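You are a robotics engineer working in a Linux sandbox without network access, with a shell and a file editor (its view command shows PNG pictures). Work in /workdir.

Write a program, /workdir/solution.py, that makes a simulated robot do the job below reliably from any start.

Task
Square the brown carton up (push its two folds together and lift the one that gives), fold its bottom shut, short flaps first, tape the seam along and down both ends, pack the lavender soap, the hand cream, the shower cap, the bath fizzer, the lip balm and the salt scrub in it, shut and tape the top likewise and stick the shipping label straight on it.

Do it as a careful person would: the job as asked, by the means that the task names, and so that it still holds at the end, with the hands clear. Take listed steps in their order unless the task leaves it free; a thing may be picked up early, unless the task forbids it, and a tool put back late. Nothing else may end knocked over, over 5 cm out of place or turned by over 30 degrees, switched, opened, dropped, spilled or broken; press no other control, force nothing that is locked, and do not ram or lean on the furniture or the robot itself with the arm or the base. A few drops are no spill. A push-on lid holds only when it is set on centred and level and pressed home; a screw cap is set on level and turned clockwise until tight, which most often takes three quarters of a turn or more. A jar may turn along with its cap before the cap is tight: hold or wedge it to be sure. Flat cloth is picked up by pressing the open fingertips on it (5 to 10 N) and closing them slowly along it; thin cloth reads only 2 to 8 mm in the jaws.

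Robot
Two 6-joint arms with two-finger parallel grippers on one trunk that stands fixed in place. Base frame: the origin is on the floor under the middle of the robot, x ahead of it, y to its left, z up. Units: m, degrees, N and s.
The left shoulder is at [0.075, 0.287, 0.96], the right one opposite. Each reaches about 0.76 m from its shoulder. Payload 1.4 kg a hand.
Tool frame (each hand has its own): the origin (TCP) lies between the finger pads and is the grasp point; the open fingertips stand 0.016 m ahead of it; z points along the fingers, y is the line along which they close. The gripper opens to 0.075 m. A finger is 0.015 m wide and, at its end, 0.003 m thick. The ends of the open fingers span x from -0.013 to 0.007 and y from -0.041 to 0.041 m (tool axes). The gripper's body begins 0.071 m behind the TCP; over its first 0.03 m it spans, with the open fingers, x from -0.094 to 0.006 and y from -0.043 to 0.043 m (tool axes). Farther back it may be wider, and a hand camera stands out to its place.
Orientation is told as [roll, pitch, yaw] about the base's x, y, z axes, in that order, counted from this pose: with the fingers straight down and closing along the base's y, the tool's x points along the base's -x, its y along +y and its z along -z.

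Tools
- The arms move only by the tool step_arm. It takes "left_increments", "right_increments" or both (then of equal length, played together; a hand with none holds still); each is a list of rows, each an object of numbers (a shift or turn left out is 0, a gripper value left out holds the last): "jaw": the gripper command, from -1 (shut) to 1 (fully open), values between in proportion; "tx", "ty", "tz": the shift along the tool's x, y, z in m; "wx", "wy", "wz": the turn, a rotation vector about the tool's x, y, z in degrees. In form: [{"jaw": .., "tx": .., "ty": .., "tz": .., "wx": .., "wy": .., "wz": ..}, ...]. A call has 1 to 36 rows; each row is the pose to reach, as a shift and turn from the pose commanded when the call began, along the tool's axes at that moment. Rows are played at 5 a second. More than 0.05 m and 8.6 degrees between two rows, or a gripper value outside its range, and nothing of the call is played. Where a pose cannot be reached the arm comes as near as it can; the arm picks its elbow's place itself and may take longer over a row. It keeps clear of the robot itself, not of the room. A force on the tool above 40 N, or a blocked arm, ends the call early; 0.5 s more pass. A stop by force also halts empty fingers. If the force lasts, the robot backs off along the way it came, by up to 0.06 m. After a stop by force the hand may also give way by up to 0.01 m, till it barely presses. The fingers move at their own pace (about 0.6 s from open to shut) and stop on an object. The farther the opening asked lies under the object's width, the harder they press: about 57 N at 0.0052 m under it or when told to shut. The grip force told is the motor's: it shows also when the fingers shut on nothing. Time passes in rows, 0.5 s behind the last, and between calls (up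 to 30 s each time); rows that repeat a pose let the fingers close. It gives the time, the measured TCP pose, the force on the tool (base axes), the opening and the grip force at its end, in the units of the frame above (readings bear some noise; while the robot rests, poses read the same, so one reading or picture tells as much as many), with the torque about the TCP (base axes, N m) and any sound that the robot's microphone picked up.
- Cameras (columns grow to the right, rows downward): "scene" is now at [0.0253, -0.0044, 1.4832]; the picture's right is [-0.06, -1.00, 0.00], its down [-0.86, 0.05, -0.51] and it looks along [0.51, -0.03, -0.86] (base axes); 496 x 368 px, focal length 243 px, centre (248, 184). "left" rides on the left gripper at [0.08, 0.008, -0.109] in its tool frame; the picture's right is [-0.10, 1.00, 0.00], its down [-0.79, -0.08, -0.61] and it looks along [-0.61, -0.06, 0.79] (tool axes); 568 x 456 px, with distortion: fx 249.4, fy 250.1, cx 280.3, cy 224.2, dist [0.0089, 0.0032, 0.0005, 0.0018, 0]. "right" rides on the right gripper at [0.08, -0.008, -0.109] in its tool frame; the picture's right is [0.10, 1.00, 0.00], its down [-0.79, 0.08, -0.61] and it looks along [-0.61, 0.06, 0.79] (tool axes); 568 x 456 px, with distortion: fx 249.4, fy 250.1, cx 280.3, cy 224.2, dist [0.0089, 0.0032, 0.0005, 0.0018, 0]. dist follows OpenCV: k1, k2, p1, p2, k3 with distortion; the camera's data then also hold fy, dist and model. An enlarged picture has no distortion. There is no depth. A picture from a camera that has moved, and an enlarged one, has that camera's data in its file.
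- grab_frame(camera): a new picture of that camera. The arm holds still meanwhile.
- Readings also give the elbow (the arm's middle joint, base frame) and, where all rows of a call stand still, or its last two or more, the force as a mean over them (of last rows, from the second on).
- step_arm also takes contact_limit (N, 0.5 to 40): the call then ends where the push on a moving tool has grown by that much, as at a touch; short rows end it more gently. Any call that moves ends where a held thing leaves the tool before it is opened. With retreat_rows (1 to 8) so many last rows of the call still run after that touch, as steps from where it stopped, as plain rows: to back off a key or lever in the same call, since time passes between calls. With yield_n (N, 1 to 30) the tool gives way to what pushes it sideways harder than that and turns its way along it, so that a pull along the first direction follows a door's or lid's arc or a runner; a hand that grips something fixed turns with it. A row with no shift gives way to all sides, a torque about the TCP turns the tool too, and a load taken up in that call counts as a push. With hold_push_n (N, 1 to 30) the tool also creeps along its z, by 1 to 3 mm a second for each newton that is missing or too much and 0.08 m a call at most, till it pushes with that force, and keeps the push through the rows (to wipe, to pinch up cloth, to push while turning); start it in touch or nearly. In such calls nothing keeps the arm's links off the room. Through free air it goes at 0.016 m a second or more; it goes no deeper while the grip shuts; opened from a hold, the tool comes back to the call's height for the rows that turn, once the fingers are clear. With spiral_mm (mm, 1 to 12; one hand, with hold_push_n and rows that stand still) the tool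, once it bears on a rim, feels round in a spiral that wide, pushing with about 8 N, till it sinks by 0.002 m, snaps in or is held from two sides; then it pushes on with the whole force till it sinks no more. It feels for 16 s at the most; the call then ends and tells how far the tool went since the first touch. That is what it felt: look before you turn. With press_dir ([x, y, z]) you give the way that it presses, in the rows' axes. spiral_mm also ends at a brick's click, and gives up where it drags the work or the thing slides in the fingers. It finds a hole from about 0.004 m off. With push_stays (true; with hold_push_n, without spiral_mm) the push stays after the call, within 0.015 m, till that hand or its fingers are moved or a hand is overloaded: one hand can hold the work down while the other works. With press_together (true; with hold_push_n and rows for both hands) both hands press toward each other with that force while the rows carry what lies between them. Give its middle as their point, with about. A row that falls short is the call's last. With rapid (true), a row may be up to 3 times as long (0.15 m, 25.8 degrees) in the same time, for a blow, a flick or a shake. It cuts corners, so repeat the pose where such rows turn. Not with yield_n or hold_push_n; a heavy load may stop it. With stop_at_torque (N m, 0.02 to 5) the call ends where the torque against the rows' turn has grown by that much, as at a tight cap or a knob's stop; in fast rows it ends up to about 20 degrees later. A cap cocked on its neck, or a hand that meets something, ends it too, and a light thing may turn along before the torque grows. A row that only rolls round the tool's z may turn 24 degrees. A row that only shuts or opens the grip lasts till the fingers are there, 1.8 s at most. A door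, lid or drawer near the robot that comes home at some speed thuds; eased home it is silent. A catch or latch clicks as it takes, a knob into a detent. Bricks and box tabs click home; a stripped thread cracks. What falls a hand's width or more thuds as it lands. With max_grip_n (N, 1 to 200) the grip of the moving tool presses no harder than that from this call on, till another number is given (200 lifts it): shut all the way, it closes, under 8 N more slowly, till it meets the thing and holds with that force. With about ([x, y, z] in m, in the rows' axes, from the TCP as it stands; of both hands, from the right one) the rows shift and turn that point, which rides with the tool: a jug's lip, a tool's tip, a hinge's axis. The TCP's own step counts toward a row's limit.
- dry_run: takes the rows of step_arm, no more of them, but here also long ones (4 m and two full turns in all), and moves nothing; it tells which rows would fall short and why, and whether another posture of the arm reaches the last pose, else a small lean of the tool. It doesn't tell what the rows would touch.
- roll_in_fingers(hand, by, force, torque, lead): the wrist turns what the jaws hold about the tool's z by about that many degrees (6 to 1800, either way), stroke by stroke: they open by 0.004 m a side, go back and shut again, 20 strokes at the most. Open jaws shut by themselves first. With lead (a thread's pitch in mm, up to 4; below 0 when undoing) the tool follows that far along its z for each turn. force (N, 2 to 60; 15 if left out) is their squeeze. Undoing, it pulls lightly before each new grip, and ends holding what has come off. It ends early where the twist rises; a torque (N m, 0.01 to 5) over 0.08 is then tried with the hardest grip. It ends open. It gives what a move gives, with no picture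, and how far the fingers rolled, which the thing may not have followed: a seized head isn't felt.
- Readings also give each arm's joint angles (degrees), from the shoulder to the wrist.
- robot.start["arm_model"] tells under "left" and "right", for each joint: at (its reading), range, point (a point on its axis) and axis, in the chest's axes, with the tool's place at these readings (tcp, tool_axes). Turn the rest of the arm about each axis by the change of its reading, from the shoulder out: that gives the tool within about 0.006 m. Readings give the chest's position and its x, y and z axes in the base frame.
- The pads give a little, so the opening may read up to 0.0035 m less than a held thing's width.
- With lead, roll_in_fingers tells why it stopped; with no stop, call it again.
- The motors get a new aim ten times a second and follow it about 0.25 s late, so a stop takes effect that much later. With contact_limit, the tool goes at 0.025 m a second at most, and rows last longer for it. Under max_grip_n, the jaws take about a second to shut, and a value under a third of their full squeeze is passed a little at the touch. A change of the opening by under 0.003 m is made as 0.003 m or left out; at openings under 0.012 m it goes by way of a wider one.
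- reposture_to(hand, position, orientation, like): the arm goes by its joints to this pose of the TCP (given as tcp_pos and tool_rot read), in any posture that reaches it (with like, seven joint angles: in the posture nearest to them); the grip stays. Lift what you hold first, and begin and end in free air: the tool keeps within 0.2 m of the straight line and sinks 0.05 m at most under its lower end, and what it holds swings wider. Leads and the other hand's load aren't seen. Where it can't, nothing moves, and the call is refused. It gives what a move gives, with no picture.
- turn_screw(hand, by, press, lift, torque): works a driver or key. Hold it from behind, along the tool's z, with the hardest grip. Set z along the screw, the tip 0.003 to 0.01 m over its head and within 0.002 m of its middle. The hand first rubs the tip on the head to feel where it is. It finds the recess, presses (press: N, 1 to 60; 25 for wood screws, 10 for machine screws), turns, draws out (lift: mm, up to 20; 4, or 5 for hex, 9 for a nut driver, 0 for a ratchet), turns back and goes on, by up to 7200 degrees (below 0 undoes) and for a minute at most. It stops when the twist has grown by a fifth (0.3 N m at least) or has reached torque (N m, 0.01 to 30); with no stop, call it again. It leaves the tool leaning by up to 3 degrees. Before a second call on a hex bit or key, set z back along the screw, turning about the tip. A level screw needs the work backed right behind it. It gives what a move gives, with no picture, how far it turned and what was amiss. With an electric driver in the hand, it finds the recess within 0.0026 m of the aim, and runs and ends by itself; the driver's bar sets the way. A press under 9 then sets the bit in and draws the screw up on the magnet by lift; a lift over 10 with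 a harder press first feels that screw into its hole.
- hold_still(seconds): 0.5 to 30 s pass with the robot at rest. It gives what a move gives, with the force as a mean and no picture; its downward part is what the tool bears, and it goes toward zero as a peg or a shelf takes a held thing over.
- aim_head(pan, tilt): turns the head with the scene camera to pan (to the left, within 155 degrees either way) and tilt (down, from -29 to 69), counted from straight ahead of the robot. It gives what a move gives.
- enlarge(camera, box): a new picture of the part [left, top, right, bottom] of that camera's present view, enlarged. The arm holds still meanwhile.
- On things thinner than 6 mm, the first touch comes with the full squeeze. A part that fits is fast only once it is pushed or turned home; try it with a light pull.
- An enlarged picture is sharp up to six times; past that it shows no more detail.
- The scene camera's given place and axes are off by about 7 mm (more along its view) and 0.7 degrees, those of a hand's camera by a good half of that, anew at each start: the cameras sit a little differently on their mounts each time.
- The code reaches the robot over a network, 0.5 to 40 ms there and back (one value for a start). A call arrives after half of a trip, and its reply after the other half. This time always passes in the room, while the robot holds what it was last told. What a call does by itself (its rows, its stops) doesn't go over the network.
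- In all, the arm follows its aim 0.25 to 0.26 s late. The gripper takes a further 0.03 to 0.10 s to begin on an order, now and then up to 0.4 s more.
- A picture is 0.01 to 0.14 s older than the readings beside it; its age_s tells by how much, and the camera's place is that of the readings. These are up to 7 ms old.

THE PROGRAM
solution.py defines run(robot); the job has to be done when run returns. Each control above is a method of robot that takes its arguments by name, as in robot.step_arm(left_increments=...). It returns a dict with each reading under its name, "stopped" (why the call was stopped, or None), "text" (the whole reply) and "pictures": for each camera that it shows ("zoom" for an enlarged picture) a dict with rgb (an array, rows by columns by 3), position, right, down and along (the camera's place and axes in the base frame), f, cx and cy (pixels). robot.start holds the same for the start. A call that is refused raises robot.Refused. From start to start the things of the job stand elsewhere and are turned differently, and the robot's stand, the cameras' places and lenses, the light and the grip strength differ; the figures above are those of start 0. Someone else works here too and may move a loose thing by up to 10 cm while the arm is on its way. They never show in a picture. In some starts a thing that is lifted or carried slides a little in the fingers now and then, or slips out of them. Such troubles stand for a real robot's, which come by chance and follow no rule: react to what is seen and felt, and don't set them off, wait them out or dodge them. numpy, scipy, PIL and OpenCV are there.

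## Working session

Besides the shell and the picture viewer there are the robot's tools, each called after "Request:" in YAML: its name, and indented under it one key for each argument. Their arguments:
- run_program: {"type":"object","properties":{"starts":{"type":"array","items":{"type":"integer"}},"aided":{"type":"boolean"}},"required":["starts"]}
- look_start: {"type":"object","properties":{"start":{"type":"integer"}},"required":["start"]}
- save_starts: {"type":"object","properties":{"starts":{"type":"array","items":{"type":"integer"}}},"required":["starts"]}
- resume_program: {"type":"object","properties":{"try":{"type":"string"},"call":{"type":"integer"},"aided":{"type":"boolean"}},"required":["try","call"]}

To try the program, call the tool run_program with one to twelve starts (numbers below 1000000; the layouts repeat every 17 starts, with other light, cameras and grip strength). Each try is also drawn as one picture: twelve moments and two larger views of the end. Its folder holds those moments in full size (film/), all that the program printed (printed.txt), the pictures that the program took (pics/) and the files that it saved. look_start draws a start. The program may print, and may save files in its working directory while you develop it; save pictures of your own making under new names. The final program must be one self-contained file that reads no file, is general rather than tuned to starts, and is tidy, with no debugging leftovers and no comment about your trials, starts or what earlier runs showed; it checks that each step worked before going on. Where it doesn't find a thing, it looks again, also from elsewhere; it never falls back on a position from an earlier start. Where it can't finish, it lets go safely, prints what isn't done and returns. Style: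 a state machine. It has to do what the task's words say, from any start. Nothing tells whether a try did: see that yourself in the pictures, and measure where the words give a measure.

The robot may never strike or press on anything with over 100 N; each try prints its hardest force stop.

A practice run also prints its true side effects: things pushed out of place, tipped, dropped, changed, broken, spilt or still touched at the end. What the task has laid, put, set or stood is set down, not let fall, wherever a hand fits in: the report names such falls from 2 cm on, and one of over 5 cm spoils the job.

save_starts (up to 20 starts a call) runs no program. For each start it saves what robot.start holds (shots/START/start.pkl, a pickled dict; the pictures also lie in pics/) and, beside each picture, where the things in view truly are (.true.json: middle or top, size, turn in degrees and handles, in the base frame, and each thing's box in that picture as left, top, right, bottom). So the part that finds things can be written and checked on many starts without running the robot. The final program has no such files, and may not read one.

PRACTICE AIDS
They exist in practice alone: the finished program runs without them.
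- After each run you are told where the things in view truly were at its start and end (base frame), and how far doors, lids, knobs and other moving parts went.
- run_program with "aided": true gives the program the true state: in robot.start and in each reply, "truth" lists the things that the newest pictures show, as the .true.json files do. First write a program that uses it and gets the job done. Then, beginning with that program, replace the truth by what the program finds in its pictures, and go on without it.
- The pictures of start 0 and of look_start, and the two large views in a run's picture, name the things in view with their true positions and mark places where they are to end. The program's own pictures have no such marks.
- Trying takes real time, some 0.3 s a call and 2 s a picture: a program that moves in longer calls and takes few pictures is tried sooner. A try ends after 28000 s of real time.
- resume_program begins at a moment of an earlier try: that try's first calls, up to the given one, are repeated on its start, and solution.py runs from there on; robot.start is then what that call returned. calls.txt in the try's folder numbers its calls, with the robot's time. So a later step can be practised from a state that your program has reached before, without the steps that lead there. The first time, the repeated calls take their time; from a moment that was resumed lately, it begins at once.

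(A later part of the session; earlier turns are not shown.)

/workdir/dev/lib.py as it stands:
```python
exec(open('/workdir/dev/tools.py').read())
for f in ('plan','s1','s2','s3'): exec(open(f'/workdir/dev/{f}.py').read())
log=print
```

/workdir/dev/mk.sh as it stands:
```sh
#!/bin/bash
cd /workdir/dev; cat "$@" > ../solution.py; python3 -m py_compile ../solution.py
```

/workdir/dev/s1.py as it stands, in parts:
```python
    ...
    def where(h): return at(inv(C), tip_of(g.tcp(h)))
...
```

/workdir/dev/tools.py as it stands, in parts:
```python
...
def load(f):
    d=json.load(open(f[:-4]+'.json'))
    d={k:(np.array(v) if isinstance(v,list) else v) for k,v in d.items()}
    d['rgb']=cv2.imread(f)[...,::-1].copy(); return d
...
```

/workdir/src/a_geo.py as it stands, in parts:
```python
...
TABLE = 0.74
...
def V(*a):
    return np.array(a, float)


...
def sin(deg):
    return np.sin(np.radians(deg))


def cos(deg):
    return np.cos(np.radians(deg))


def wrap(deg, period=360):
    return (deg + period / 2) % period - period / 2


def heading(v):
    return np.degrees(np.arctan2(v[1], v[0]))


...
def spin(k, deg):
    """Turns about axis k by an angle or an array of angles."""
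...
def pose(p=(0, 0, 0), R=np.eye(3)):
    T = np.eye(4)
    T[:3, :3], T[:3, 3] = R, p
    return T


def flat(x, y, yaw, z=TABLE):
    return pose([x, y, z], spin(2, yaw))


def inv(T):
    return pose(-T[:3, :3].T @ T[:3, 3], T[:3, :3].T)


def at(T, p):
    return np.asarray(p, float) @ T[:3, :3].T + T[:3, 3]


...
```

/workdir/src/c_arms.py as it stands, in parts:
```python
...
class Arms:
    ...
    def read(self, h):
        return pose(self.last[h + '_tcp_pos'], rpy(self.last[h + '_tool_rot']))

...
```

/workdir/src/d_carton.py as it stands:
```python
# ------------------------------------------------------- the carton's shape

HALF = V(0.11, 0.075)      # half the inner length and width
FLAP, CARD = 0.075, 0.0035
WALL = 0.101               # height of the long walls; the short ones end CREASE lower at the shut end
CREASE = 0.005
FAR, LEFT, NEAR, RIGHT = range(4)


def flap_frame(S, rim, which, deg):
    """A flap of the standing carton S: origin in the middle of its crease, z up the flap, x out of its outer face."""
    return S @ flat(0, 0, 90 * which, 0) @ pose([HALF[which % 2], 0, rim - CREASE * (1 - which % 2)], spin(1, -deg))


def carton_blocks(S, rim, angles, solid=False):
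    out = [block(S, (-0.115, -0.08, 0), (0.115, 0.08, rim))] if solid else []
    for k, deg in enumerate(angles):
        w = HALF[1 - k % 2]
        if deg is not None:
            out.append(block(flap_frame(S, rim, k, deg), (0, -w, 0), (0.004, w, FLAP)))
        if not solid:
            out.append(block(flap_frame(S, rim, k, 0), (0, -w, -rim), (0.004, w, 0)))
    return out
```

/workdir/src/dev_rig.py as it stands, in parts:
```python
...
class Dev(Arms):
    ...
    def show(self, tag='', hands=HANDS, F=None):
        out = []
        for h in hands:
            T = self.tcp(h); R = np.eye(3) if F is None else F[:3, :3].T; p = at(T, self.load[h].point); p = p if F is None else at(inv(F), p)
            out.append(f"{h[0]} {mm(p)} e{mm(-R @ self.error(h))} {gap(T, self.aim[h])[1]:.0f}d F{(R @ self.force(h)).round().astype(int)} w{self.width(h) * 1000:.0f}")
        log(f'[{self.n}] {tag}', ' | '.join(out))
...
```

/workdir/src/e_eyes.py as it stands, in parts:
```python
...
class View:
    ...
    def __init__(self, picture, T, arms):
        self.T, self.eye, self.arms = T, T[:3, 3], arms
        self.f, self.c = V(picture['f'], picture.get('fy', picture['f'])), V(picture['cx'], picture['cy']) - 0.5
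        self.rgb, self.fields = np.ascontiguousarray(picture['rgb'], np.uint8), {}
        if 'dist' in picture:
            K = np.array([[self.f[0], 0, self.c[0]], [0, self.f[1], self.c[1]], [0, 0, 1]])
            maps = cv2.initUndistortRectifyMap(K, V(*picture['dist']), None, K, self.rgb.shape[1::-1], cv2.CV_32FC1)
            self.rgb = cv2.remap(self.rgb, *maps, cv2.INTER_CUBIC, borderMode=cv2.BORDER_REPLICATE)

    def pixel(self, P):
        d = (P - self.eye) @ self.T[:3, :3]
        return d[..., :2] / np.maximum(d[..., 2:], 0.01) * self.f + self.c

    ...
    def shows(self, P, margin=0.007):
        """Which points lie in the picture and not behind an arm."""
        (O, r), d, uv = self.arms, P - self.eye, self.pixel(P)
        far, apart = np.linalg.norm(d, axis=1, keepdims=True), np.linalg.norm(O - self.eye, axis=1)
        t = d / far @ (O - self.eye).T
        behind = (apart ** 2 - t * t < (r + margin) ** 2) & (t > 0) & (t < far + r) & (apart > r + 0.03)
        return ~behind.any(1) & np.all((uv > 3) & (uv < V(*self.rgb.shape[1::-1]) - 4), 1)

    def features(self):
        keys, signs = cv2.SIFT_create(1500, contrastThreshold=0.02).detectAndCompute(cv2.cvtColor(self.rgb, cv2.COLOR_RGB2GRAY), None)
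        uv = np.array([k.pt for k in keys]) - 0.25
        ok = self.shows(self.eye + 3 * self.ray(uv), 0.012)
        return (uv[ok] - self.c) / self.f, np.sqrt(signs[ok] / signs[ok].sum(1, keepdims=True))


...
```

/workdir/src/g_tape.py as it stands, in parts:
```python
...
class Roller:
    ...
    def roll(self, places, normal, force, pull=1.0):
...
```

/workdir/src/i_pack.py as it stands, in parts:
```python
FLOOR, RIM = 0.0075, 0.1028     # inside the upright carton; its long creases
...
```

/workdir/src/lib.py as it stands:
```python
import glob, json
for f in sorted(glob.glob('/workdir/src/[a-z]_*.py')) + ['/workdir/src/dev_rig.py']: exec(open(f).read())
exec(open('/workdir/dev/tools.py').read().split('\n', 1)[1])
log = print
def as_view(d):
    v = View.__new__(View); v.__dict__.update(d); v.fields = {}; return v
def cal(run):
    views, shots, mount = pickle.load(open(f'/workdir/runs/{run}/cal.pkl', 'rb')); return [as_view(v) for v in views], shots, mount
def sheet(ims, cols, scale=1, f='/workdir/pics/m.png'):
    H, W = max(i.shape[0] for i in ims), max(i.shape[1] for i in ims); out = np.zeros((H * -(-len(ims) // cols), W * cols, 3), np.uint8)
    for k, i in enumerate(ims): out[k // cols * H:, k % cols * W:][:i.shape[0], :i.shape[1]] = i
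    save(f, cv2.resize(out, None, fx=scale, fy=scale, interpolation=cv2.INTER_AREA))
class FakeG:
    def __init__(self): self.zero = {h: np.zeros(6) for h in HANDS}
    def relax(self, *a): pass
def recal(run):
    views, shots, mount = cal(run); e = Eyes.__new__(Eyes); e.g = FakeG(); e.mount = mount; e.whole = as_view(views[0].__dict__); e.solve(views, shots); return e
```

Request:
run_program:
  starts: [11,4,2,7]
  aided: true

```text
start 11: the program ran to its end; ended at 70 s after 51 calls; force stops 0; side effects: none; picture: runs/071_start11/film.png
truly, at the start (base frame, m): lavender soap middle [0.336, -0.424, 0.758], turned -1.0 degrees; brown carton inside top [0.382, 0.14, 0.818], turned -79.0 degrees; hand cream middle [0.356, -0.34, 0.759], turned -7.0 degrees; shower cap middle [0.342, -0.254, 0.757], turned -1.0 degrees; bath fizzer middle [0.457, -0.262, 0.762], turned -7.0 degrees; lip balm middle [0.459, -0.347, 0.754], turned -4.0 degrees; salt scrub middle [0.441, -0.428, 0.762], turned -4.0 degrees; shipping label middle [0.589, 0.221, 0.815], turned -99.0 degrees; brown carton front bottom flap middle [0.339, 0.132, 0.742], turned to 0.0 degrees (shut 90.0, open 0.0); brown carton back bottom flap middle [0.367, -0.015, 0.751], turned to 0.0 degrees (shut 90.0, open 0.0); brown carton left bottom flap middle [0.336, 0.167, 0.748], turned to 0.0 degrees (shut 90.0, open 0.0); brown carton right bottom flap middle [0.377, -0.049, 0.744], turned to -0.0 degrees (shut 90.0, open 0.0); gift tray middle [0.391, -0.342, 0.745], turned -4.0 degrees; brown carton back wall middle [0.454, 0.001, 0.751], turned to 178.0 degrees (shut 90.0, open 0.0); brown carton left wall middle [0.419, 0.183, 0.748], turned to 2.0 degrees (shut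 90.0, open 0.0); brown carton right wall middle [0.461, -0.034, 0.744], turned to 2.0 degrees (shut 90.0, open 0.0)
truly, at the end (base frame, m): brown carton middle [0.426, 0.148, 0.742], turned -79.0 degrees; lavender soap middle [0.336, -0.424, 0.758], turned -1.0 degrees; brown carton inside top [0.382, 0.14, 0.818], turned -79.0 degrees; hand cream middle [0.356, -0.34, 0.759], turned -7.0 degrees; shower cap middle [0.342, -0.254, 0.757], turned -1.0 degrees; bath fizzer middle [0.457, -0.262, 0.762], turned -7.0 degrees; lip balm middle [0.459, -0.347, 0.754], turned -4.0 degrees; salt scrub middle [0.441, -0.428, 0.762], turned -4.0 degrees; shipping label middle [0.589, 0.221, 0.815], turned -99.0 degrees
truly, parts that move: brown carton front bottom flap turns from 90 (shut) to 0 (open) degrees: 0 at the start, 0 to 0 on the way, 0 at the end; brown carton back bottom flap turns from 90 (shut) to 0 (open) degrees: 0 at the start, 0 to 0 on the way, 0 at the end; brown carton left bottom flap turns from 90 (shut) to 0 (open) degrees: 0 at the start, 0 to 0 on the way, 0 at the end; brown carton right bottom flap turns from 90 (shut) to 0 (open) degrees: -0 at the start, -0 to -0 on the way, -0 at the end; brown carton back wall turns from 90 (shut) to 0 (open) degrees: 178 at the start, 178 to 178 on the way, 178 at the end; brown carton left wall turns from 90 (shut) to 0 (open) degrees: 2 at the start, 2 to 2 on the way, 2 at the end; brown carton right wall turns from 90 (shut) to 0 (open) degrees: 2 at the start, 2 to 2 on the way, 2 at the end; brown carton back top flap turns from 90 (shut) to 0 (open) degrees: 0 at the start, 0 to 0 on the way, 0 at the end

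start 4: the program ran to its end; ended at 69 s after 51 calls; force stops 0; side effects: none; picture: runs/071_start4/film.png
truly, at the start (base frame, m): lavender soap middle [0.269, -0.281, 0.758], turned -87.0 degrees; brown carton inside top [0.338, 0.045, 0.818], turned -84.0 degrees; hand cream middle [0.354, -0.296, 0.759], turned -93.0 degrees; shower cap middle [0.439, -0.276, 0.757], turned -87.0 degrees; bath fizzer middle [0.439, -0.391, 0.762], turned -93.0 degrees; lip balm middle [0.354, -0.399, 0.754], turned -90.0 degrees; salt scrub middle [0.272, -0.386, 0.762], turned -90.0 degrees; shipping label middle [0.536, 0.187, 0.815], turned -80.0 degrees; gift tray middle [0.354, -0.331, 0.745], turned -90.0 degrees; brown carton front bottom flap middle [0.294, 0.041, 0.742], turned to 0.0 degrees (shut 90.0, open 0.0); brown carton left bottom flap middle [0.294, 0.076, 0.748], turned to 0.0 degrees (shut 90.0, open 0.0); brown carton back bottom flap middle [0.309, -0.108, 0.751], turned to 0.0 degrees (shut 90.0, open 0.0); brown carton left wall middle [0.379, 0.084, 0.748], turned to 2.0 degrees (shut 90.0, open 0.0); brown carton right bottom flap middle [0.316, -0.143, 0.744], turned to -0.0 degrees (shut 90.0, open 0.0); brown carton back wall middle [0.397, -0.1, 0.751], turned to 178.0 degrees (shut 90.0, open 0.0); brown carton right wall middle [0.4, -0.135, 0.744], turned to 2.0 degrees (shut 90.0, open 0.0)
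truly, at the end (base frame, m): brown carton middle [0.382, 0.049, 0.742], turned -84.0 degrees; lavender soap middle [0.269, -0.281, 0.758], turned -87.0 degrees; brown carton inside top [0.338, 0.045, 0.818], turned -84.0 degrees; hand cream middle [0.354, -0.296, 0.759], turned -93.0 degrees; shower cap middle [0.439, -0.276, 0.757], turned -87.0 degrees; bath fizzer middle [0.439, -0.391, 0.762], turned -93.0 degrees; lip balm middle [0.354, -0.399, 0.754], turned -90.0 degrees; salt scrub middle [0.272, -0.386, 0.762], turned -90.0 degrees; shipping label middle [0.536, 0.187, 0.815], turned -80.0 degrees; gift tray middle [0.354, -0.331, 0.745], turned -90.0 degrees
truly, parts that move: brown carton front bottom flap turns from 90 (shut) to 0 (open) degrees: 0 at the start, 0 to 0 on the way, 0 at the end; brown carton left bottom flap turns from 90 (shut) to 0 (open) degrees: 0 at the start, 0 to 0 on the way, 0 at the end; brown carton back bottom flap turns from 90 (shut) to 0 (open) degrees: 0 at the start, 0 to 0 on the way, 0 at the end; brown carton left wall turns from 90 (shut) to 0 (open) degrees: 2 at the start, 2 to 2 on the way, 2 at the end; brown carton right bottom flap turns from 90 (shut) to 0 (open) degrees: -0 at the start, -0 to -0 on the way, -0 at the end; brown carton back wall turns from 90 (shut) to 0 (open) degrees: 178 at the start, 178 to 178 on the way, 178 at the end; brown carton right wall turns from 90 (shut) to 0 (open) degrees: 2 at the start, 2 to 2 on the way, 2 at the end; brown carton back top flap turns from 90 (shut) to 0 (open) degrees: 0 at the start, 0 to 0 on the way, 0 at the end

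start 2: the program ran to its end; ended at 67 s after 51 calls; force stops 0; side effects: none; picture: runs/071_start2/film.png
truly, at the start (base frame, m): lavender soap middle [0.496, -0.318, 0.758], turned 63.0 degrees; brown carton inside top [0.405, 0.276, 0.818], turned -112.0 degrees; hand cream middle [0.43, -0.262, 0.759], turned 57.0 degrees; shower cap middle [0.347, -0.237, 0.757], turned 63.0 degrees; bath fizzer middle [0.405, -0.138, 0.762], turned 57.0 degrees; lip balm middle [0.482, -0.173, 0.754], turned 60.0 degrees; salt scrub middle [0.546, -0.226, 0.762], turned 60.0 degrees; shipping label middle [0.593, 0.422, 0.815], turned -98.0 degrees; brown carton back bottom flap middle [0.308, 0.154, 0.751], turned to 0.0 degrees (shut 90.0, open 0.0); brown carton front bottom flap middle [0.364, 0.293, 0.742], turned to 0.0 degrees (shut 90.0, open 0.0); brown carton back wall middle [0.391, 0.121, 0.751], turned to 178.0 degrees (shut 90.0, open 0.0); brown carton left bottom flap middle [0.381, 0.324, 0.748], turned to 0.0 degrees (shut 90.0, open 0.0); brown carton left wall middle [0.46, 0.292, 0.748], turned to 2.0 degrees (shut 90.0, open 0.0); brown carton right wall middle [0.377, 0.088, 0.744], turned to 2.0 degrees (shut 90.0, open 0.0); brown carton back top flap middle [0.473, 0.087, 0.751], turned to 0.0 degrees (shut 90.0, open 0.0); brown carton front top flap middle [0.529, 0.226, 0.742], turned to 0.0 degrees (shut 90.0, open 0.0)
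truly, at the end (base frame, m): lavender soap middle [0.496, -0.318, 0.758], turned 63.0 degrees; brown carton inside top [0.405, 0.276, 0.818], turned -112.0 degrees; hand cream middle [0.43, -0.262, 0.759], turned 57.0 degrees; shower cap middle [0.347, -0.237, 0.757], turned 63.0 degrees; bath fizzer middle [0.405, -0.138, 0.762], turned 57.0 degrees; lip balm middle [0.482, -0.173, 0.754], turned 60.0 degrees; salt scrub middle [0.546, -0.226, 0.762], turned 60.0 degrees; shipping label middle [0.593, 0.422, 0.815], turned -98.0 degrees; red tape gun middle [0.387, 0.587, 0.769], turned 5.0 degrees
truly, parts that move: brown carton back bottom flap turns from 90 (shut) to 0 (open) degrees: 0 at the start, 0 to 0 on the way, 0 at the end; brown carton front bottom flap turns from 90 (shut) to 0 (open) degrees: 0 at the start, 0 to 0 on the way, 0 at the end; brown carton back wall turns from 90 (shut) to 0 (open) degrees: 178 at the start, 178 to 178 on the way, 178 at the end; brown carton left bottom flap turns from 90 (shut) to 0 (open) degrees: 0 at the start, 0 to 0 on the way, 0 at the end; brown carton left wall turns from 90 (shut) to 0 (open) degrees: 2 at the start, 2 to 2 on the way, 2 at the end; brown carton right wall turns from 90 (shut) to 0 (open) degrees: 2 at the start, 2 to 2 on the way, 2 at the end; brown carton back top flap turns from 90 (shut) to 0 (open) degrees: 0 at the start, 0 to 0 on the way, 0 at the end; brown carton front top flap turns from 90 (shut) to 0 (open) degrees: 0 at the start, 0 to 0 on the way, 0 at the end

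start 7: the program ran to its end; ended at 67 s after 51 calls; force stops 0; side effects: none; picture: runs/071_start7/film.png
truly, at the start (base frame, m): lavender soap middle [0.543, -0.249, 0.758], turned 134.0 degrees; hand cream middle [0.47, -0.294, 0.759], turned 128.0 degrees; shower cap middle [0.419, -0.365, 0.757], turned 134.0 degrees; bath fizzer middle [0.343, -0.279, 0.762], turned 128.0 degrees; lip balm middle [0.402, -0.217, 0.754], turned 131.0 degrees; salt scrub middle [0.472, -0.173, 0.762], turned 131.0 degrees; shipping label middle [0.651, 0.266, 0.815], turned -93.0 degrees; brown carton back bottom flap middle [0.394, 0.047, 0.751], turned to 0.0 degrees (shut 90.0, open 0.0); brown carton right bottom flap middle [0.399, 0.012, 0.744], turned to -0.0 degrees (shut 90.0, open 0.0); brown carton front bottom flap middle [0.389, 0.197, 0.742], turned to 0.0 degrees (shut 90.0, open 0.0); brown carton left bottom flap middle [0.392, 0.232, 0.748], turned to 0.0 degrees (shut 90.0, open 0.0); brown carton back wall middle [0.483, 0.05, 0.751], turned to 178.0 degrees (shut 90.0, open 0.0); brown carton right wall middle [0.484, 0.014, 0.744], turned to 2.0 degrees (shut 90.0, open 0.0); brown carton left wall middle [0.477, 0.235, 0.748], turned to 2.0 degrees (shut 90.0, open 0.0); gift tray middle [0.447, -0.268, 0.745], turned 131.0 degrees; brown carton back top flap middle [0.571, 0.052, 0.751], turned to 0.0 degrees (shut 90.0, open 0.0)
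truly, at the end (base frame, m): brown carton middle [0.478, 0.2, 0.742], turned -88.0 degrees; lavender soap middle [0.543, -0.249, 0.758], turned 134.0 degrees; brown carton inside top [0.433, 0.198, 0.818], turned -88.0 degrees; hand cream middle [0.47, -0.294, 0.759], turned 128.0 degrees; shower cap middle [0.419, -0.365, 0.757], turned 134.0 degrees; bath fizzer middle [0.343, -0.279, 0.762], turned 128.0 degrees; lip balm middle [0.402, -0.217, 0.754], turned 131.0 degrees; salt scrub middle [0.472, -0.173, 0.762], turned 131.0 degrees; shipping label middle [0.651, 0.266, 0.815], turned -93.0 degrees
truly, parts that move: brown carton back bottom flap turns from 90 (shut) to 0 (open) degrees: 0 at the start, 0 to 0 on the way, 0 at the end; brown carton right bottom flap turns from 90 (shut) to 0 (open) degrees: -0 at the start, -0 to -0 on the way, -0 at the end; brown carton front bottom flap turns from 90 (shut) to 0 (open) degrees: 0 at the start, 0 to 0 on the way, 0 at the end; brown carton left bottom flap turns from 90 (shut) to 0 (open) degrees: 0 at the start, 0 to 0 on the way, 0 at the end; brown carton back wall turns from 90 (shut) to 0 (open) degrees: 178 at the start, 178 to 178 on the way, 178 at the end; brown carton right wall turns from 90 (shut) to 0 (open) degrees: 2 at the start, 2 to 2 on the way, 2 at the end; brown carton left wall turns from 90 (shut) to 0 (open) degrees: 2 at the start, 2 to 2 on the way, 2 at the end; brown carton back top flap turns from 90 (shut) to 0 (open) degrees: 0 at the start, 0 to 0 on the way, 0 at the end
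```

```bash
cd /workdir; for r in runs/071*; do echo $r; cat $r/log.txt; tail -5 $r/printed.txt; done
```

```text
runs/071_start11
   adjust 4817 median 0.4 [220 216 162  65 209 196 161 178  99  91 221  39 232 150 180 104  67 180 130 165 204 125 142 180 147] rest [0.3 0.4 0.4 1.7 1.1 1.4] [0 2 2 2 1 2 2 2 2 1 2 2 1 1 1 2 1 1 1 2 1 2 5 4 3]
   adjust 5417 median 0.47 [246 204 151  57 183 195 152 189  87  99 207  66 235 141 161  99  80 154 120 163 203 124 135 182 137] rest [0.4 0.6 0.5 2.1 1.3 1.5] [0 3 3 4 1 1 2 2 3 2 2 2 2 1 1 4 2 1 1 2 2 2 6 3 4]
   calib head [ 6 -2 11] [-1.01  0.75  0.1 ] left [-0.04  0.6  -0.57  2.43 -0.15 -1.67] [1 1 0] right [-0.08 -0.09  0.39  1.14 -0.3  -0.4 ] [-1 -4 -4]
took 99.70922446250916 9.558007674 62.0
runs/071_start2
   adjust 3539 median 0.43 [134 110 132  76 137 129 101 115  47 113 127 109 173  86 103 115  20 106  81 117 153 140  70 164 101] rest [0.4 0.4 0.3 1.6 1.5 2.2] [1 1 4 2 2 2 2 4 2 2 2 2 2 1 2 2 2 2 3 2 3 2 5 1 3]
   adjust 4591 median 0.53 [181 116 156  80 133 123 112 122  49 116 144 119 198  94 105 118  51 113  91 134 174 145  85 174 108] rest [0.6 0.5 0.6 2.  1.5 2.4] [1 1 3 2 3 3 3 3 3 4 2 3 2 3 3 2 2 2 3 2 4 2 4 1 6]
   calib head [-7 -9 27] [-1.29 -0.34 -0.34] left [-1.33  0.7  -0.23  1.53 -0.81 -2.33] [ 0  0 -4] right [ 1.53  0.1   0.23 -1.63  1.02  3.25] [-2  1 -2]
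took 94.75694370269775 8.763405917 60.2
runs/071_start4
   adjust 3553 median 0.4 [292 170 106  56 117 127  88 145  57  88 136  52 186 112 121  80  28  92  38  97 155 108  60 162  80] rest [0.8 0.5 0.8 2.4 1.8 2.1] [2 2 3 3 4 2 3 4 3 2 2 2 2 1 3 5 3 3 2 2 3 3 4 3 2]
   adjust 4116 median 0.42 [337 170  95  54 127 134 103 164  50  98 139  78 178 114 119  77  56  94  46 106 172 120  58 176  82] rest [1.1 0.7 1.1 2.6 1.9 2.2] [2 2 4 2 5 2 4 4 4 2 4 1 2 2 3 5 5 3 2 3 4 3 7 2 3]
   calib head [-5 -4  3] [0.36 1.88 2.42] left [ 2.37 -0.06 -0.81 -2.52 -2.54 -1.49] [-1  1  3] right [-2.91  0.39 -0.4   5.53  1.27 -2.1 ] [ 1 -6  3]
took 98.93096899986267 8.183875916 62.5
runs/071_start7
   adjust 4733 median 0.41 [192 164 168 107 138 179 122 180  87 170 193  94 211 157 154 142  50 157 127 138 184 183 106 185 153] rest [0.4 0.4 0.4 1.9 1.7 1.9] [1 2 4 1 1 1 4 3 1 1 2 2 3 1 3 1 3 2 1 3 3 4 3 5 3]
   adjust 5434 median 0.43 [223 170 174 106 150 183 117 192  94 165 203 117 221 150 148 139  74 153 144 152 210 180 120 187 149] rest [0.4 0.5 0.5 2.3 1.8 1.9] [1 3 3 1 2 1 4 3 2 1 2 2 3 2 3 3 3 3 1 3 3 5 4 5 5]
   calib head [ 4 -8 16] [-1.77 -0.06  0.4 ] left [ 0.3   0.09  0.37 -3.2  -1.41  1.4 ] [ 3 -1  3] right [-0.33  0.07  0.42 -1.28  2.07 -0.06] [ 3 -3 -2]
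took 100.86421465873718 9.093248733 59.6
```

```bash
cd /workdir/src; python3 - <<'E'
s=open('e_eyes.py').read()
s=s.replace("self.rgb, self.fields = np.ascontiguousarray(picture['rgb'], np.uint8), {}","self.rgb, self.nearest = np.ascontiguousarray(picture['rgb'], np.uint8), None")
s=s.replace('''    def features(self):''','''    def edges(self):
        """For twelve directions, at twice the picture's size: the distance to the nearest edge that runs so, in eighths of a pixel."""
        if self.nearest is None:
            fine = cv2.resize(np.log(self.rgb.astype(np.float32) + 25), None, fx=2, fy=2, interpolation=cv2.INTER_CUBIC)
            fine = cv2.GaussianBlur(fine, (0, 0), 1.5)
            dx, dy = (cv2.Sobel(fine, -1, *d) / 4 for d in ((1, 0), (0, 1)))
            a, b = (cv2.GaussianBlur(m.mean(2), (0, 0), 1) for m in (dx * dx - dy * dy, 2 * dx * dy))
            steep, across = np.hypot(a, b) ** 0.5, np.arctan2(b, a) / 2
            least = max(0.011, 2.2 * np.median(steep))
            edge = cv2.Canny(*((steep * f(across) * 2e4).astype(np.int16) for f in (np.cos, np.sin)), least * 2e4, least * 3.5e4, L2gradient=True) > 0
            maps = [cv2.distanceTransform(1 - (edge & (np.abs(wrap(np.degrees(across) + 90 - 15 * k, 180)) < 16)).astype(np.uint8), cv2.DIST_L2, 5) for k in range(12)]
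            self.nearest = np.minimum(np.array(maps) * 4, 255).astype(np.uint8)
        return self.nearest

    def match(self, P, along, blur):
        """How well points on edges that run along given directions agree with the picture; blur is in metres."""
        nearest, uv = self.edges(), self.pixel(P)
        d = self.pixel(P + 0.002 * along) - uv
        k = np.rint(np.arctan2(d[..., 1], d[..., 0]) * 12 / np.pi).astype(int)
        u, v = (np.clip((uv[..., i] * 2 + 1).astype(int), 0, nearest.shape[2 - i] - 1) for i in (0, 1))
        width = max(1.2, blur * self.f[0] / np.linalg.norm(P.reshape(-1, 3)[::17].mean(0) - self.eye))
        bell = np.exp(-0.5 * (np.arange(256) / 8 / min(width, 14)) ** 2)
        return bell[nearest[k % 12, v, u]] - 0.4 * bell[nearest[(k + 6) % 12, v, u]]

    def features(self):''')
open('e_eyes.py','w').write(s)
s=open('lib.py').read().replace("v.fields = {}","v.nearest = None")
s+='''
def survey(run):
    views, truth, head, mount, zero = pickle.load(open(f'/workdir/runs/{run}/survey.pkl', 'rb')); return [as_view(v) for v in views], truth
def overlay(view, *pairs, scale=2, crop=False):
    im = cv2.resize(view.rgb, None, fx=scale, fy=scale, interpolation=cv2.INTER_CUBIC); allp = []
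    for shape, x in pairs:
        seen = shape.visible(view, V(*x)); P, D = shape.points(V(*x)[None], seen)
        if not seen.any(): continue
        for p, m in zip((view.pixel(P[0]) + .5) * scale - .5, view.match(P, D, 0)[0]):
            cv2.circle(im, tuple((p * 8).round().astype(int)), 9, (0, 255, 0) if m > .3 else (255, 0, 255), -1, cv2.LINE_AA, 3); allp.append(p)
    if crop and allp:
        lo, hi = np.maximum(np.min(allp, 0) - 25, 0).astype(int), (np.max(allp, 0) + 25).astype(int); im = im[lo[1]:hi[1], lo[0]:hi[0]]
    return np.ascontiguousarray(im)
'''
open('lib.py','w').write(s)
s=open('a_geo.py').read()
s=s.replace('''def flat(x, y, yaw, z=TABLE):
    return pose([x, y, z], spin(2, yaw))
''','''def flat(x, y, yaw, z=TABLE):
    """A level frame, or an array of them."""
    x, y, yaw, z = np.broadcast_arrays(x, y, yaw, z)
    T = np.tile(np.eye(4), x.shape + (1, 1))
    T[..., :3, :3], T[..., :3, 3] = spin(2, yaw), np.stack([x, y, z], -1)
    return T


def spot_of(T):
    return V(T[0, 3], T[1, 3], heading(T[:3, 0]))
''')
open('a_geo.py','w').write(s)
E
cat > e_fit.py <<'E'
class Solid:
    """A box or an upright cylinder between two corners: points on its edges, the edges' directions, and its faces."""

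    def __init__(self, lo, hi, round=False, step=0.009, frame=np.eye(4)):
        middle, half = (V(*lo) + V(*hi)) / 2, (V(*hi) - V(*lo)) / 2
        if round:
            a = np.linspace(0, 360, int(6.3 * half[0] / step) + 6, endpoint=False)
            out = np.c_[cos(a), sin(a), 0 * a]
            P, D = np.r_[out + Z, out - Z], np.tile(np.cross(Z, out), (2, 1))
            N = np.r_[out, [Z, -Z]]
        else:
            counts = np.rint(2 * half / step).astype(int)
            rows = [(np.roll([(2 * i + 1) / n - 1, a, b], k), np.eye(3)[k]) for k, n in enumerate(counts) for i in range(n) for a in (-1, 1) for b in (-1, 1)]
            (P, D), N = np.array(rows).transpose(1, 0, 2), np.r_[np.eye(3), -np.eye(3)]
        self.points, self.along, self.normals = at(frame, middle + P * half), D @ frame[:3, :3].T, N @ frame[:3, :3].T
        self.offsets = self.normals @ at(frame, middle) + np.linalg.norm(N * half, axis=1) - 0.0006

    def hides(self, eye, P):
        """Which points lie in or behind it."""
        gap_to_face, rate = self.offsets - self.normals @ eye, (P - eye) @ self.normals.T + 1e-12
        enter = np.where(rate < 0, gap_to_face / rate, 0).max(1)
        return enter < np.minimum(np.where(rate > 0, gap_to_face / rate, 1).min(1), 1)


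class Shape:
    """A thing made of solids. frames(x) places them for rows x of its measures, which begin with x, y and heading."""

    def __init__(self, solids, frames=None, z=TABLE):
        self.solids = solids
        self.frames = frames or (lambda x: np.repeat(flat(*x.T[:3], z)[:, None], len(solids), 1))
        self.count = sum(len(s.points) for s in solids)

    def points(self, x, keep):
        parts = np.split(keep, np.cumsum([len(s.points) for s in self.solids])[:-1])
        frames = self.frames(x).transpose(1, 0, 3, 2)
        return (np.concatenate([s.points[k] @ F[:, :3, :3] + F[:, 3:, :3] for s, k, F in zip(self.solids, parts, frames)], 1),
                np.concatenate([s.along[k] @ F[:, :3, :3] for s, k, F in zip(self.solids, parts, frames)], 1))

    def hides(self, x, eye, P):
        return np.any([s.hides(at(inv(F), eye), at(inv(F), P)) for s, F in zip(self.solids, self.frames(x[None])[0])], 0)

    def visible(self, view, x, others=()):
        P = self.points(x[None], np.ones(self.count, bool))[0][0]
        keep = ~np.any([shape.hides(y, view.eye, P) for shape, y in [(self, x), *others]], 0)
        keep[keep] = view.shows(P[keep])
        return keep

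    def scores(self, views, rows, x, blur, others=(), most=400):
        """For rows of measures near x: the sum of the agreement of the points that show; and how many these are."""
        total, count = np.zeros(len(rows)), 0
        for view in views:
            keep = self.visible(view, x, others)
            shown = keep.sum()
            if shown:
                keep[np.random.default_rng(0).permutation(np.flatnonzero(keep))[most:]] = False
                total += shown * np.concatenate([view.match(*self.points(rows[k:k + 500], keep), blur).mean(1) for k in range(0, len(rows), 500)])
            count += shown
        return total, count

    def rate(self, views, x, others=()):
        """How much speaks for the measures x, their mean agreement with the pictures, and the number of points that show."""
        total, count = self.scores(views, x[None], x, 0.0012, others, self.count)
        return total[0] - 0.15 * count, total[0] / max(count, 1), count

    def refine(self, views, x, spread, others=(), blur=0.006):
        """Draws measures round x again and again, each time closer about the best ones."""
        rng, centre, width = np.random.default_rng(0), x, spread
        for blur in np.geomspace(blur, 0.001, 9):
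            rows = x + width * rng.normal(size=(60 + 25 * np.count_nonzero(spread), len(x)))
            total, count = self.scores(views, rows, x, blur, others, 300)
            total -= 0.15 * (((rows - centre) / (spread + 1e-9)) ** 2).sum(1)
            best = rows[np.argsort(-total)[:len(rows) // 12]]
            x, width = best.mean(0), 0.7 * best.std(0) + 0.35 * width
        return x

    def search(self, views, x, reach, spread, others=(), size=0.15, tries=4):
        """The best fit within the reach (x, y, heading) of x; size is about the thing's radius."""
        step = 0.012 * min(1, size / 0.07) * V(1, 1, 60 / size)
        grid = np.stack(np.meshgrid(*[np.arange(-int(r / s), int(r / s) + 1) * s for r, s in zip(reach, step)]), -1).reshape(-1, 3)
        rows = x + np.pad(grid, ((0, 0), (0, len(x) - 3)))
        total, found = self.scores(views, rows, x, step[0] / 2, others, 200)[0], []
        for _ in range(tries):
            best = rows[total.argmax()]
            total[np.all(np.abs(rows - best)[:, :3] < 1.6 * step, 1)] = -np.inf
            found.append(self.refine(views, best, np.r_[0.6 * step * (V(*reach) > 0), spread[3:]], others, step[0] / 2))
        return max(found, key=lambda y: self.rate(views, y, others)[0])


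E
cat > e_shapes.py <<'E'
LYING, STANDING, SIDEWAYS, UPRIGHT = range(4)


def carton_frames(way, x):
    """Frames of the walls and flaps. The measures: x, y, heading, the angle between the walls, the four flaps at the upper
    (or near) end, and the four at the other. A lying carton's frame is in the middle of its lowest wall."""
    angle, zero = x[:, 3], np.zeros(len(x))
    side = HALF[1] * cos(angle), HALF[1] * sin(angle)
    if way == LYING:
        B = flat(zero, -side[0], 0, CARD + side[1]) @ pose(R=np.column_stack([Y, -Z, -X]))
    else:
        B = {STANDING: pose(Z * (WALL / 2 + FLAP)), SIDEWAYS: pose(Z * (HALF[0] + CARD), spin(1, 90)), UPRIGHT: pose(Z * (RIM - WALL / 2))}[way]
    walls = [flat(HALF[0], 0, angle - 90, 0), flat(*side, 90, 0), flat(-HALF[0], 0, angle + 90, 0), flat(-side[0], -side[1], 270, 0)]
    walls = (flat(*x.T[:3]) @ B)[:, None] @ np.stack(walls, 1)
    hinges = np.tile(np.eye(4), (len(x), 8, 1, 1))
    hinges[:, :, :3, :3] = np.repeat([np.eye(3), spin(0, 180)], 4, 0) @ spin(1, -x[:, 4:])
    hinges[:, :, 0, 3], hinges[:, :, 2, 3] = CARD / 2, np.outer([1, -1], [SHORT_WALL / 2, WALL / 2] * 2).ravel()
    return np.concatenate([walls, np.tile(walls, (1, 2, 1, 1)) @ hinges], 1)


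SHORT_WALL = 0.094
PANELS = [Solid((0, -w, -h / 2), (CARD, w, h / 2), step=0.011) for w, h in [(HALF[1], SHORT_WALL), (HALF[0], WALL)] * 2]
PANELS += [Solid((-CARD / 2, -w, 0), (CARD / 2, w, FLAP), step=0.011) for w in [HALF[1] - 0.004, HALF[0] - 0.0005] * 4]
CARTON = {way: Shape(PANELS, lambda x, way=way: carton_frames(way, x)) for way in range(4)}
GUN = Shape([Solid((-0.158, 0.005, -0.022), (-0.052, 0.111, 0.024), True, 0.006), Solid((-0.143, 0.02, 0), (-0.067, 0.096, 0.026), True, 0.006),
             Solid((-0.29, 0.026, -0.016), (-0.16, 0.046, 0.016), step=0.005), Solid((-0.012, -0.012, -0.025), (0.012, 0.012, 0.025), True, 0.006)], z=TABLE + 0.029)
FEEDER = Shape([Solid((-0.033, -0.06, 0), (0.085, 0.06, 0.075)), Solid((-0.057, -0.038, 0.0735), (0.057, 0.038, 0.0755), step=0.006)])
TRAY = Shape([Solid((-0.11, -0.135, 0), (0.11, 0.135, 0.011))])
LEAFLET = Shape([Solid((-0.001, -0.17, -0.135), (0.001, 0.17, 0.135), frame=pose(Z * 0.133, spin(1, 15)))])


E
sed -i 's/^FLOOR, RIM = 0.0075, 0.1028.*$//' i_pack.py; sed -i 's/^FAR, LEFT, NEAR, RIGHT = range(4)/FLOOR, RIM = 0.0075, 0.1028     # inside the upright carton; its long creases\nFAR, LEFT, NEAR, RIGHT = range(4)/' d_carton.py
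cat >> lib.py <<'E'
def truths(T):
    out = {}
    if 'brown carton' in T: c = T['brown carton']; out['carton'] = CARTON[LYING], V(*c['centre'][:2], c['yaw'] + 90, 2, *[0] * 8)
    if 'red tape gun' in T: t = T['red tape gun']; out['gun'] = GUN, spot_of(flat(*t['centre'][:2], t['yaw']) @ pose([0.136, -0.053, 0]))
    if 'shipping label' in T: t = T['shipping label']; out['feeder'] = FEEDER, V(*t['centre'][:2], t['yaw'] + 90)
    if 'gift tray' in T: t = T['gift tray']; out['tray'] = TRAY, V(*t['centre'][:2], t['yaw'])
    if 'carton leaflet' in T: t = T['carton leaflet']; out['leaflet'] = LEAFLET, V(*t['centre'][:2], t['yaw'] + 90)
    return out
E
cat > /tmp/a.py <<'E'
exec(open('/workdir/src/lib.py').read())
views,T=survey('071_start11'); K=truths(T); print(T.get('carton leaflet')); K.setdefault('leaflet',(LEAFLET,V(.837,-.002,8)))
sheet([overlay(views[i],*K.values(),scale=1.5) for i in (1,2,4,5)],2)
E
python3 /tmp/a.py
```

```text
{'name': 'carton leaflet', 'centre': [0.837, -0.002, 0.873], 'size': [0.42, 0.193, 0.265], 'yaw': -82.0, 'tilt': 0, 'foot_top_z': [0.74, 1.005]}
```

```bash
cd /workdir; ls; wc -l src/*.py; cat src/mk.sh; cat src/lib.py
```

```text
__pycache__
dev
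last.sh
mont.py
pics
runs
shots
solution.py
src
start0
  196 src/a_geo.py
  129 src/b_plan.py
  174 src/c_arms.py
   26 src/d_carton.py
   95 src/dev_rig.py
  225 src/e_eyes.py
   88 src/e_fit.py
   31 src/e_shapes.py
  161 src/f_flaps.py
  122 src/g_tape.py
   57 src/h_flip.py
   79 src/i_pack.py
    7 src/j_label.py
   38 src/lib.py
    4 src/x1.py
   15 src/x2.py
 1447 total
#!/bin/bash
cd /workdir/src; cat [a-z]_*.py dev_rig.py "$@" > /workdir/solution.py; python3 -c "import ast;ast.parse(open('/workdir/solution.py').read())"
import glob, json
for f in sorted(glob.glob('/workdir/src/[a-z]_*.py')) + ['/workdir/src/dev_rig.py']: exec(open(f).read())
exec(open('/workdir/dev/tools.py').read().split('\n', 1)[1])
log = print
def as_view(d):
    v = View.__new__(View); v.__dict__.update(d); v.nearest = None; return v
def cal(run):
    views, shots, mount = pickle.load(open(f'/workdir/runs/{run}/cal.pkl', 'rb')); return [as_view(v) for v in views], shots, mount
def sheet(ims, cols, scale=1, f='/workdir/pics/m.png'):
    H, W = max(i.shape[0] for i in ims), max(i.shape[1] for i in ims); out = np.zeros((H * -(-len(ims) // cols), W * cols, 3), np.uint8)
    for k, i in enumerate(ims): out[k // cols * H:, k % cols * W:][:i.shape[0], :i.shape[1]] = i
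    save(f, cv2.resize(out, None, fx=scale, fy=scale, interpolation=cv2.INTER_AREA))
class FakeG:
    def __init__(self): self.zero = {h: np.zeros(6) for h in HANDS}
    def relax(self, *a): pass
def recal(run):
    views, shots, mount = cal(run); e = Eyes.__new__(Eyes); e.g = FakeG(); e.mount = mount; e.whole = as_view(views[0].__dict__); e.solve(views, shots); return e

def survey(run):
    views, truth, head, mount, zero = pickle.load(open(f'/workdir/runs/{run}/survey.pkl', 'rb')); return [as_view(v) for v in views], truth
def overlay(view, *pairs, scale=2, crop=False):
    im = cv2.resize(view.rgb, None, fx=scale, fy=scale, interpolation=cv2.INTER_CUBIC); allp = []
    for shape, x in pairs:
        seen = shape.visible(view, V(*x)); P, D = shape.points(V(*x)[None], seen)
        if not seen.any(): continue
        for p, m in zip((view.pixel(P[0]) + .5) * scale - .5, view.match(P, D, 0)[0]):
            cv2.circle(im, tuple((p * 8).round().astype(int)), 9, (0, 255, 0) if m > .3 else (255, 0, 255), -1, cv2.LINE_AA, 3); allp.append(p)
    if crop and allp:
        lo, hi = np.maximum(np.min(allp, 0) - 25, 0).astype(int), (np.max(allp, 0) + 25).astype(int); im = im[lo[1]:hi[1], lo[0]:hi[0]]
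    return np.ascontiguousarray(im)
def truths(T):
    out = {}
    if 'brown carton' in T: c = T['brown carton']; out['carton'] = CARTON[LYING], V(*c['centre'][:2], c['yaw'] + 90, 2, *[0] * 8)
    if 'red tape gun' in T: t = T['red tape gun']; out['gun'] = GUN, spot_of(flat(*t['centre'][:2], t['yaw']) @ pose([0.136, -0.053, 0]))
    if 'shipping label' in T: t = T['shipping label']; out['feeder'] = FEEDER, V(*t['centre'][:2], t['yaw'] + 90)
    if 'gift tray' in T: t = T['gift tray']; out['tray'] = TRAY, V(*t['centre'][:2], t['yaw'])
    if 'carton leaflet' in T: t = T['carton leaflet']; out['leaflet'] = LEAFLET, V(*t['centre'][:2], t['yaw'] + 90)
    return out
```

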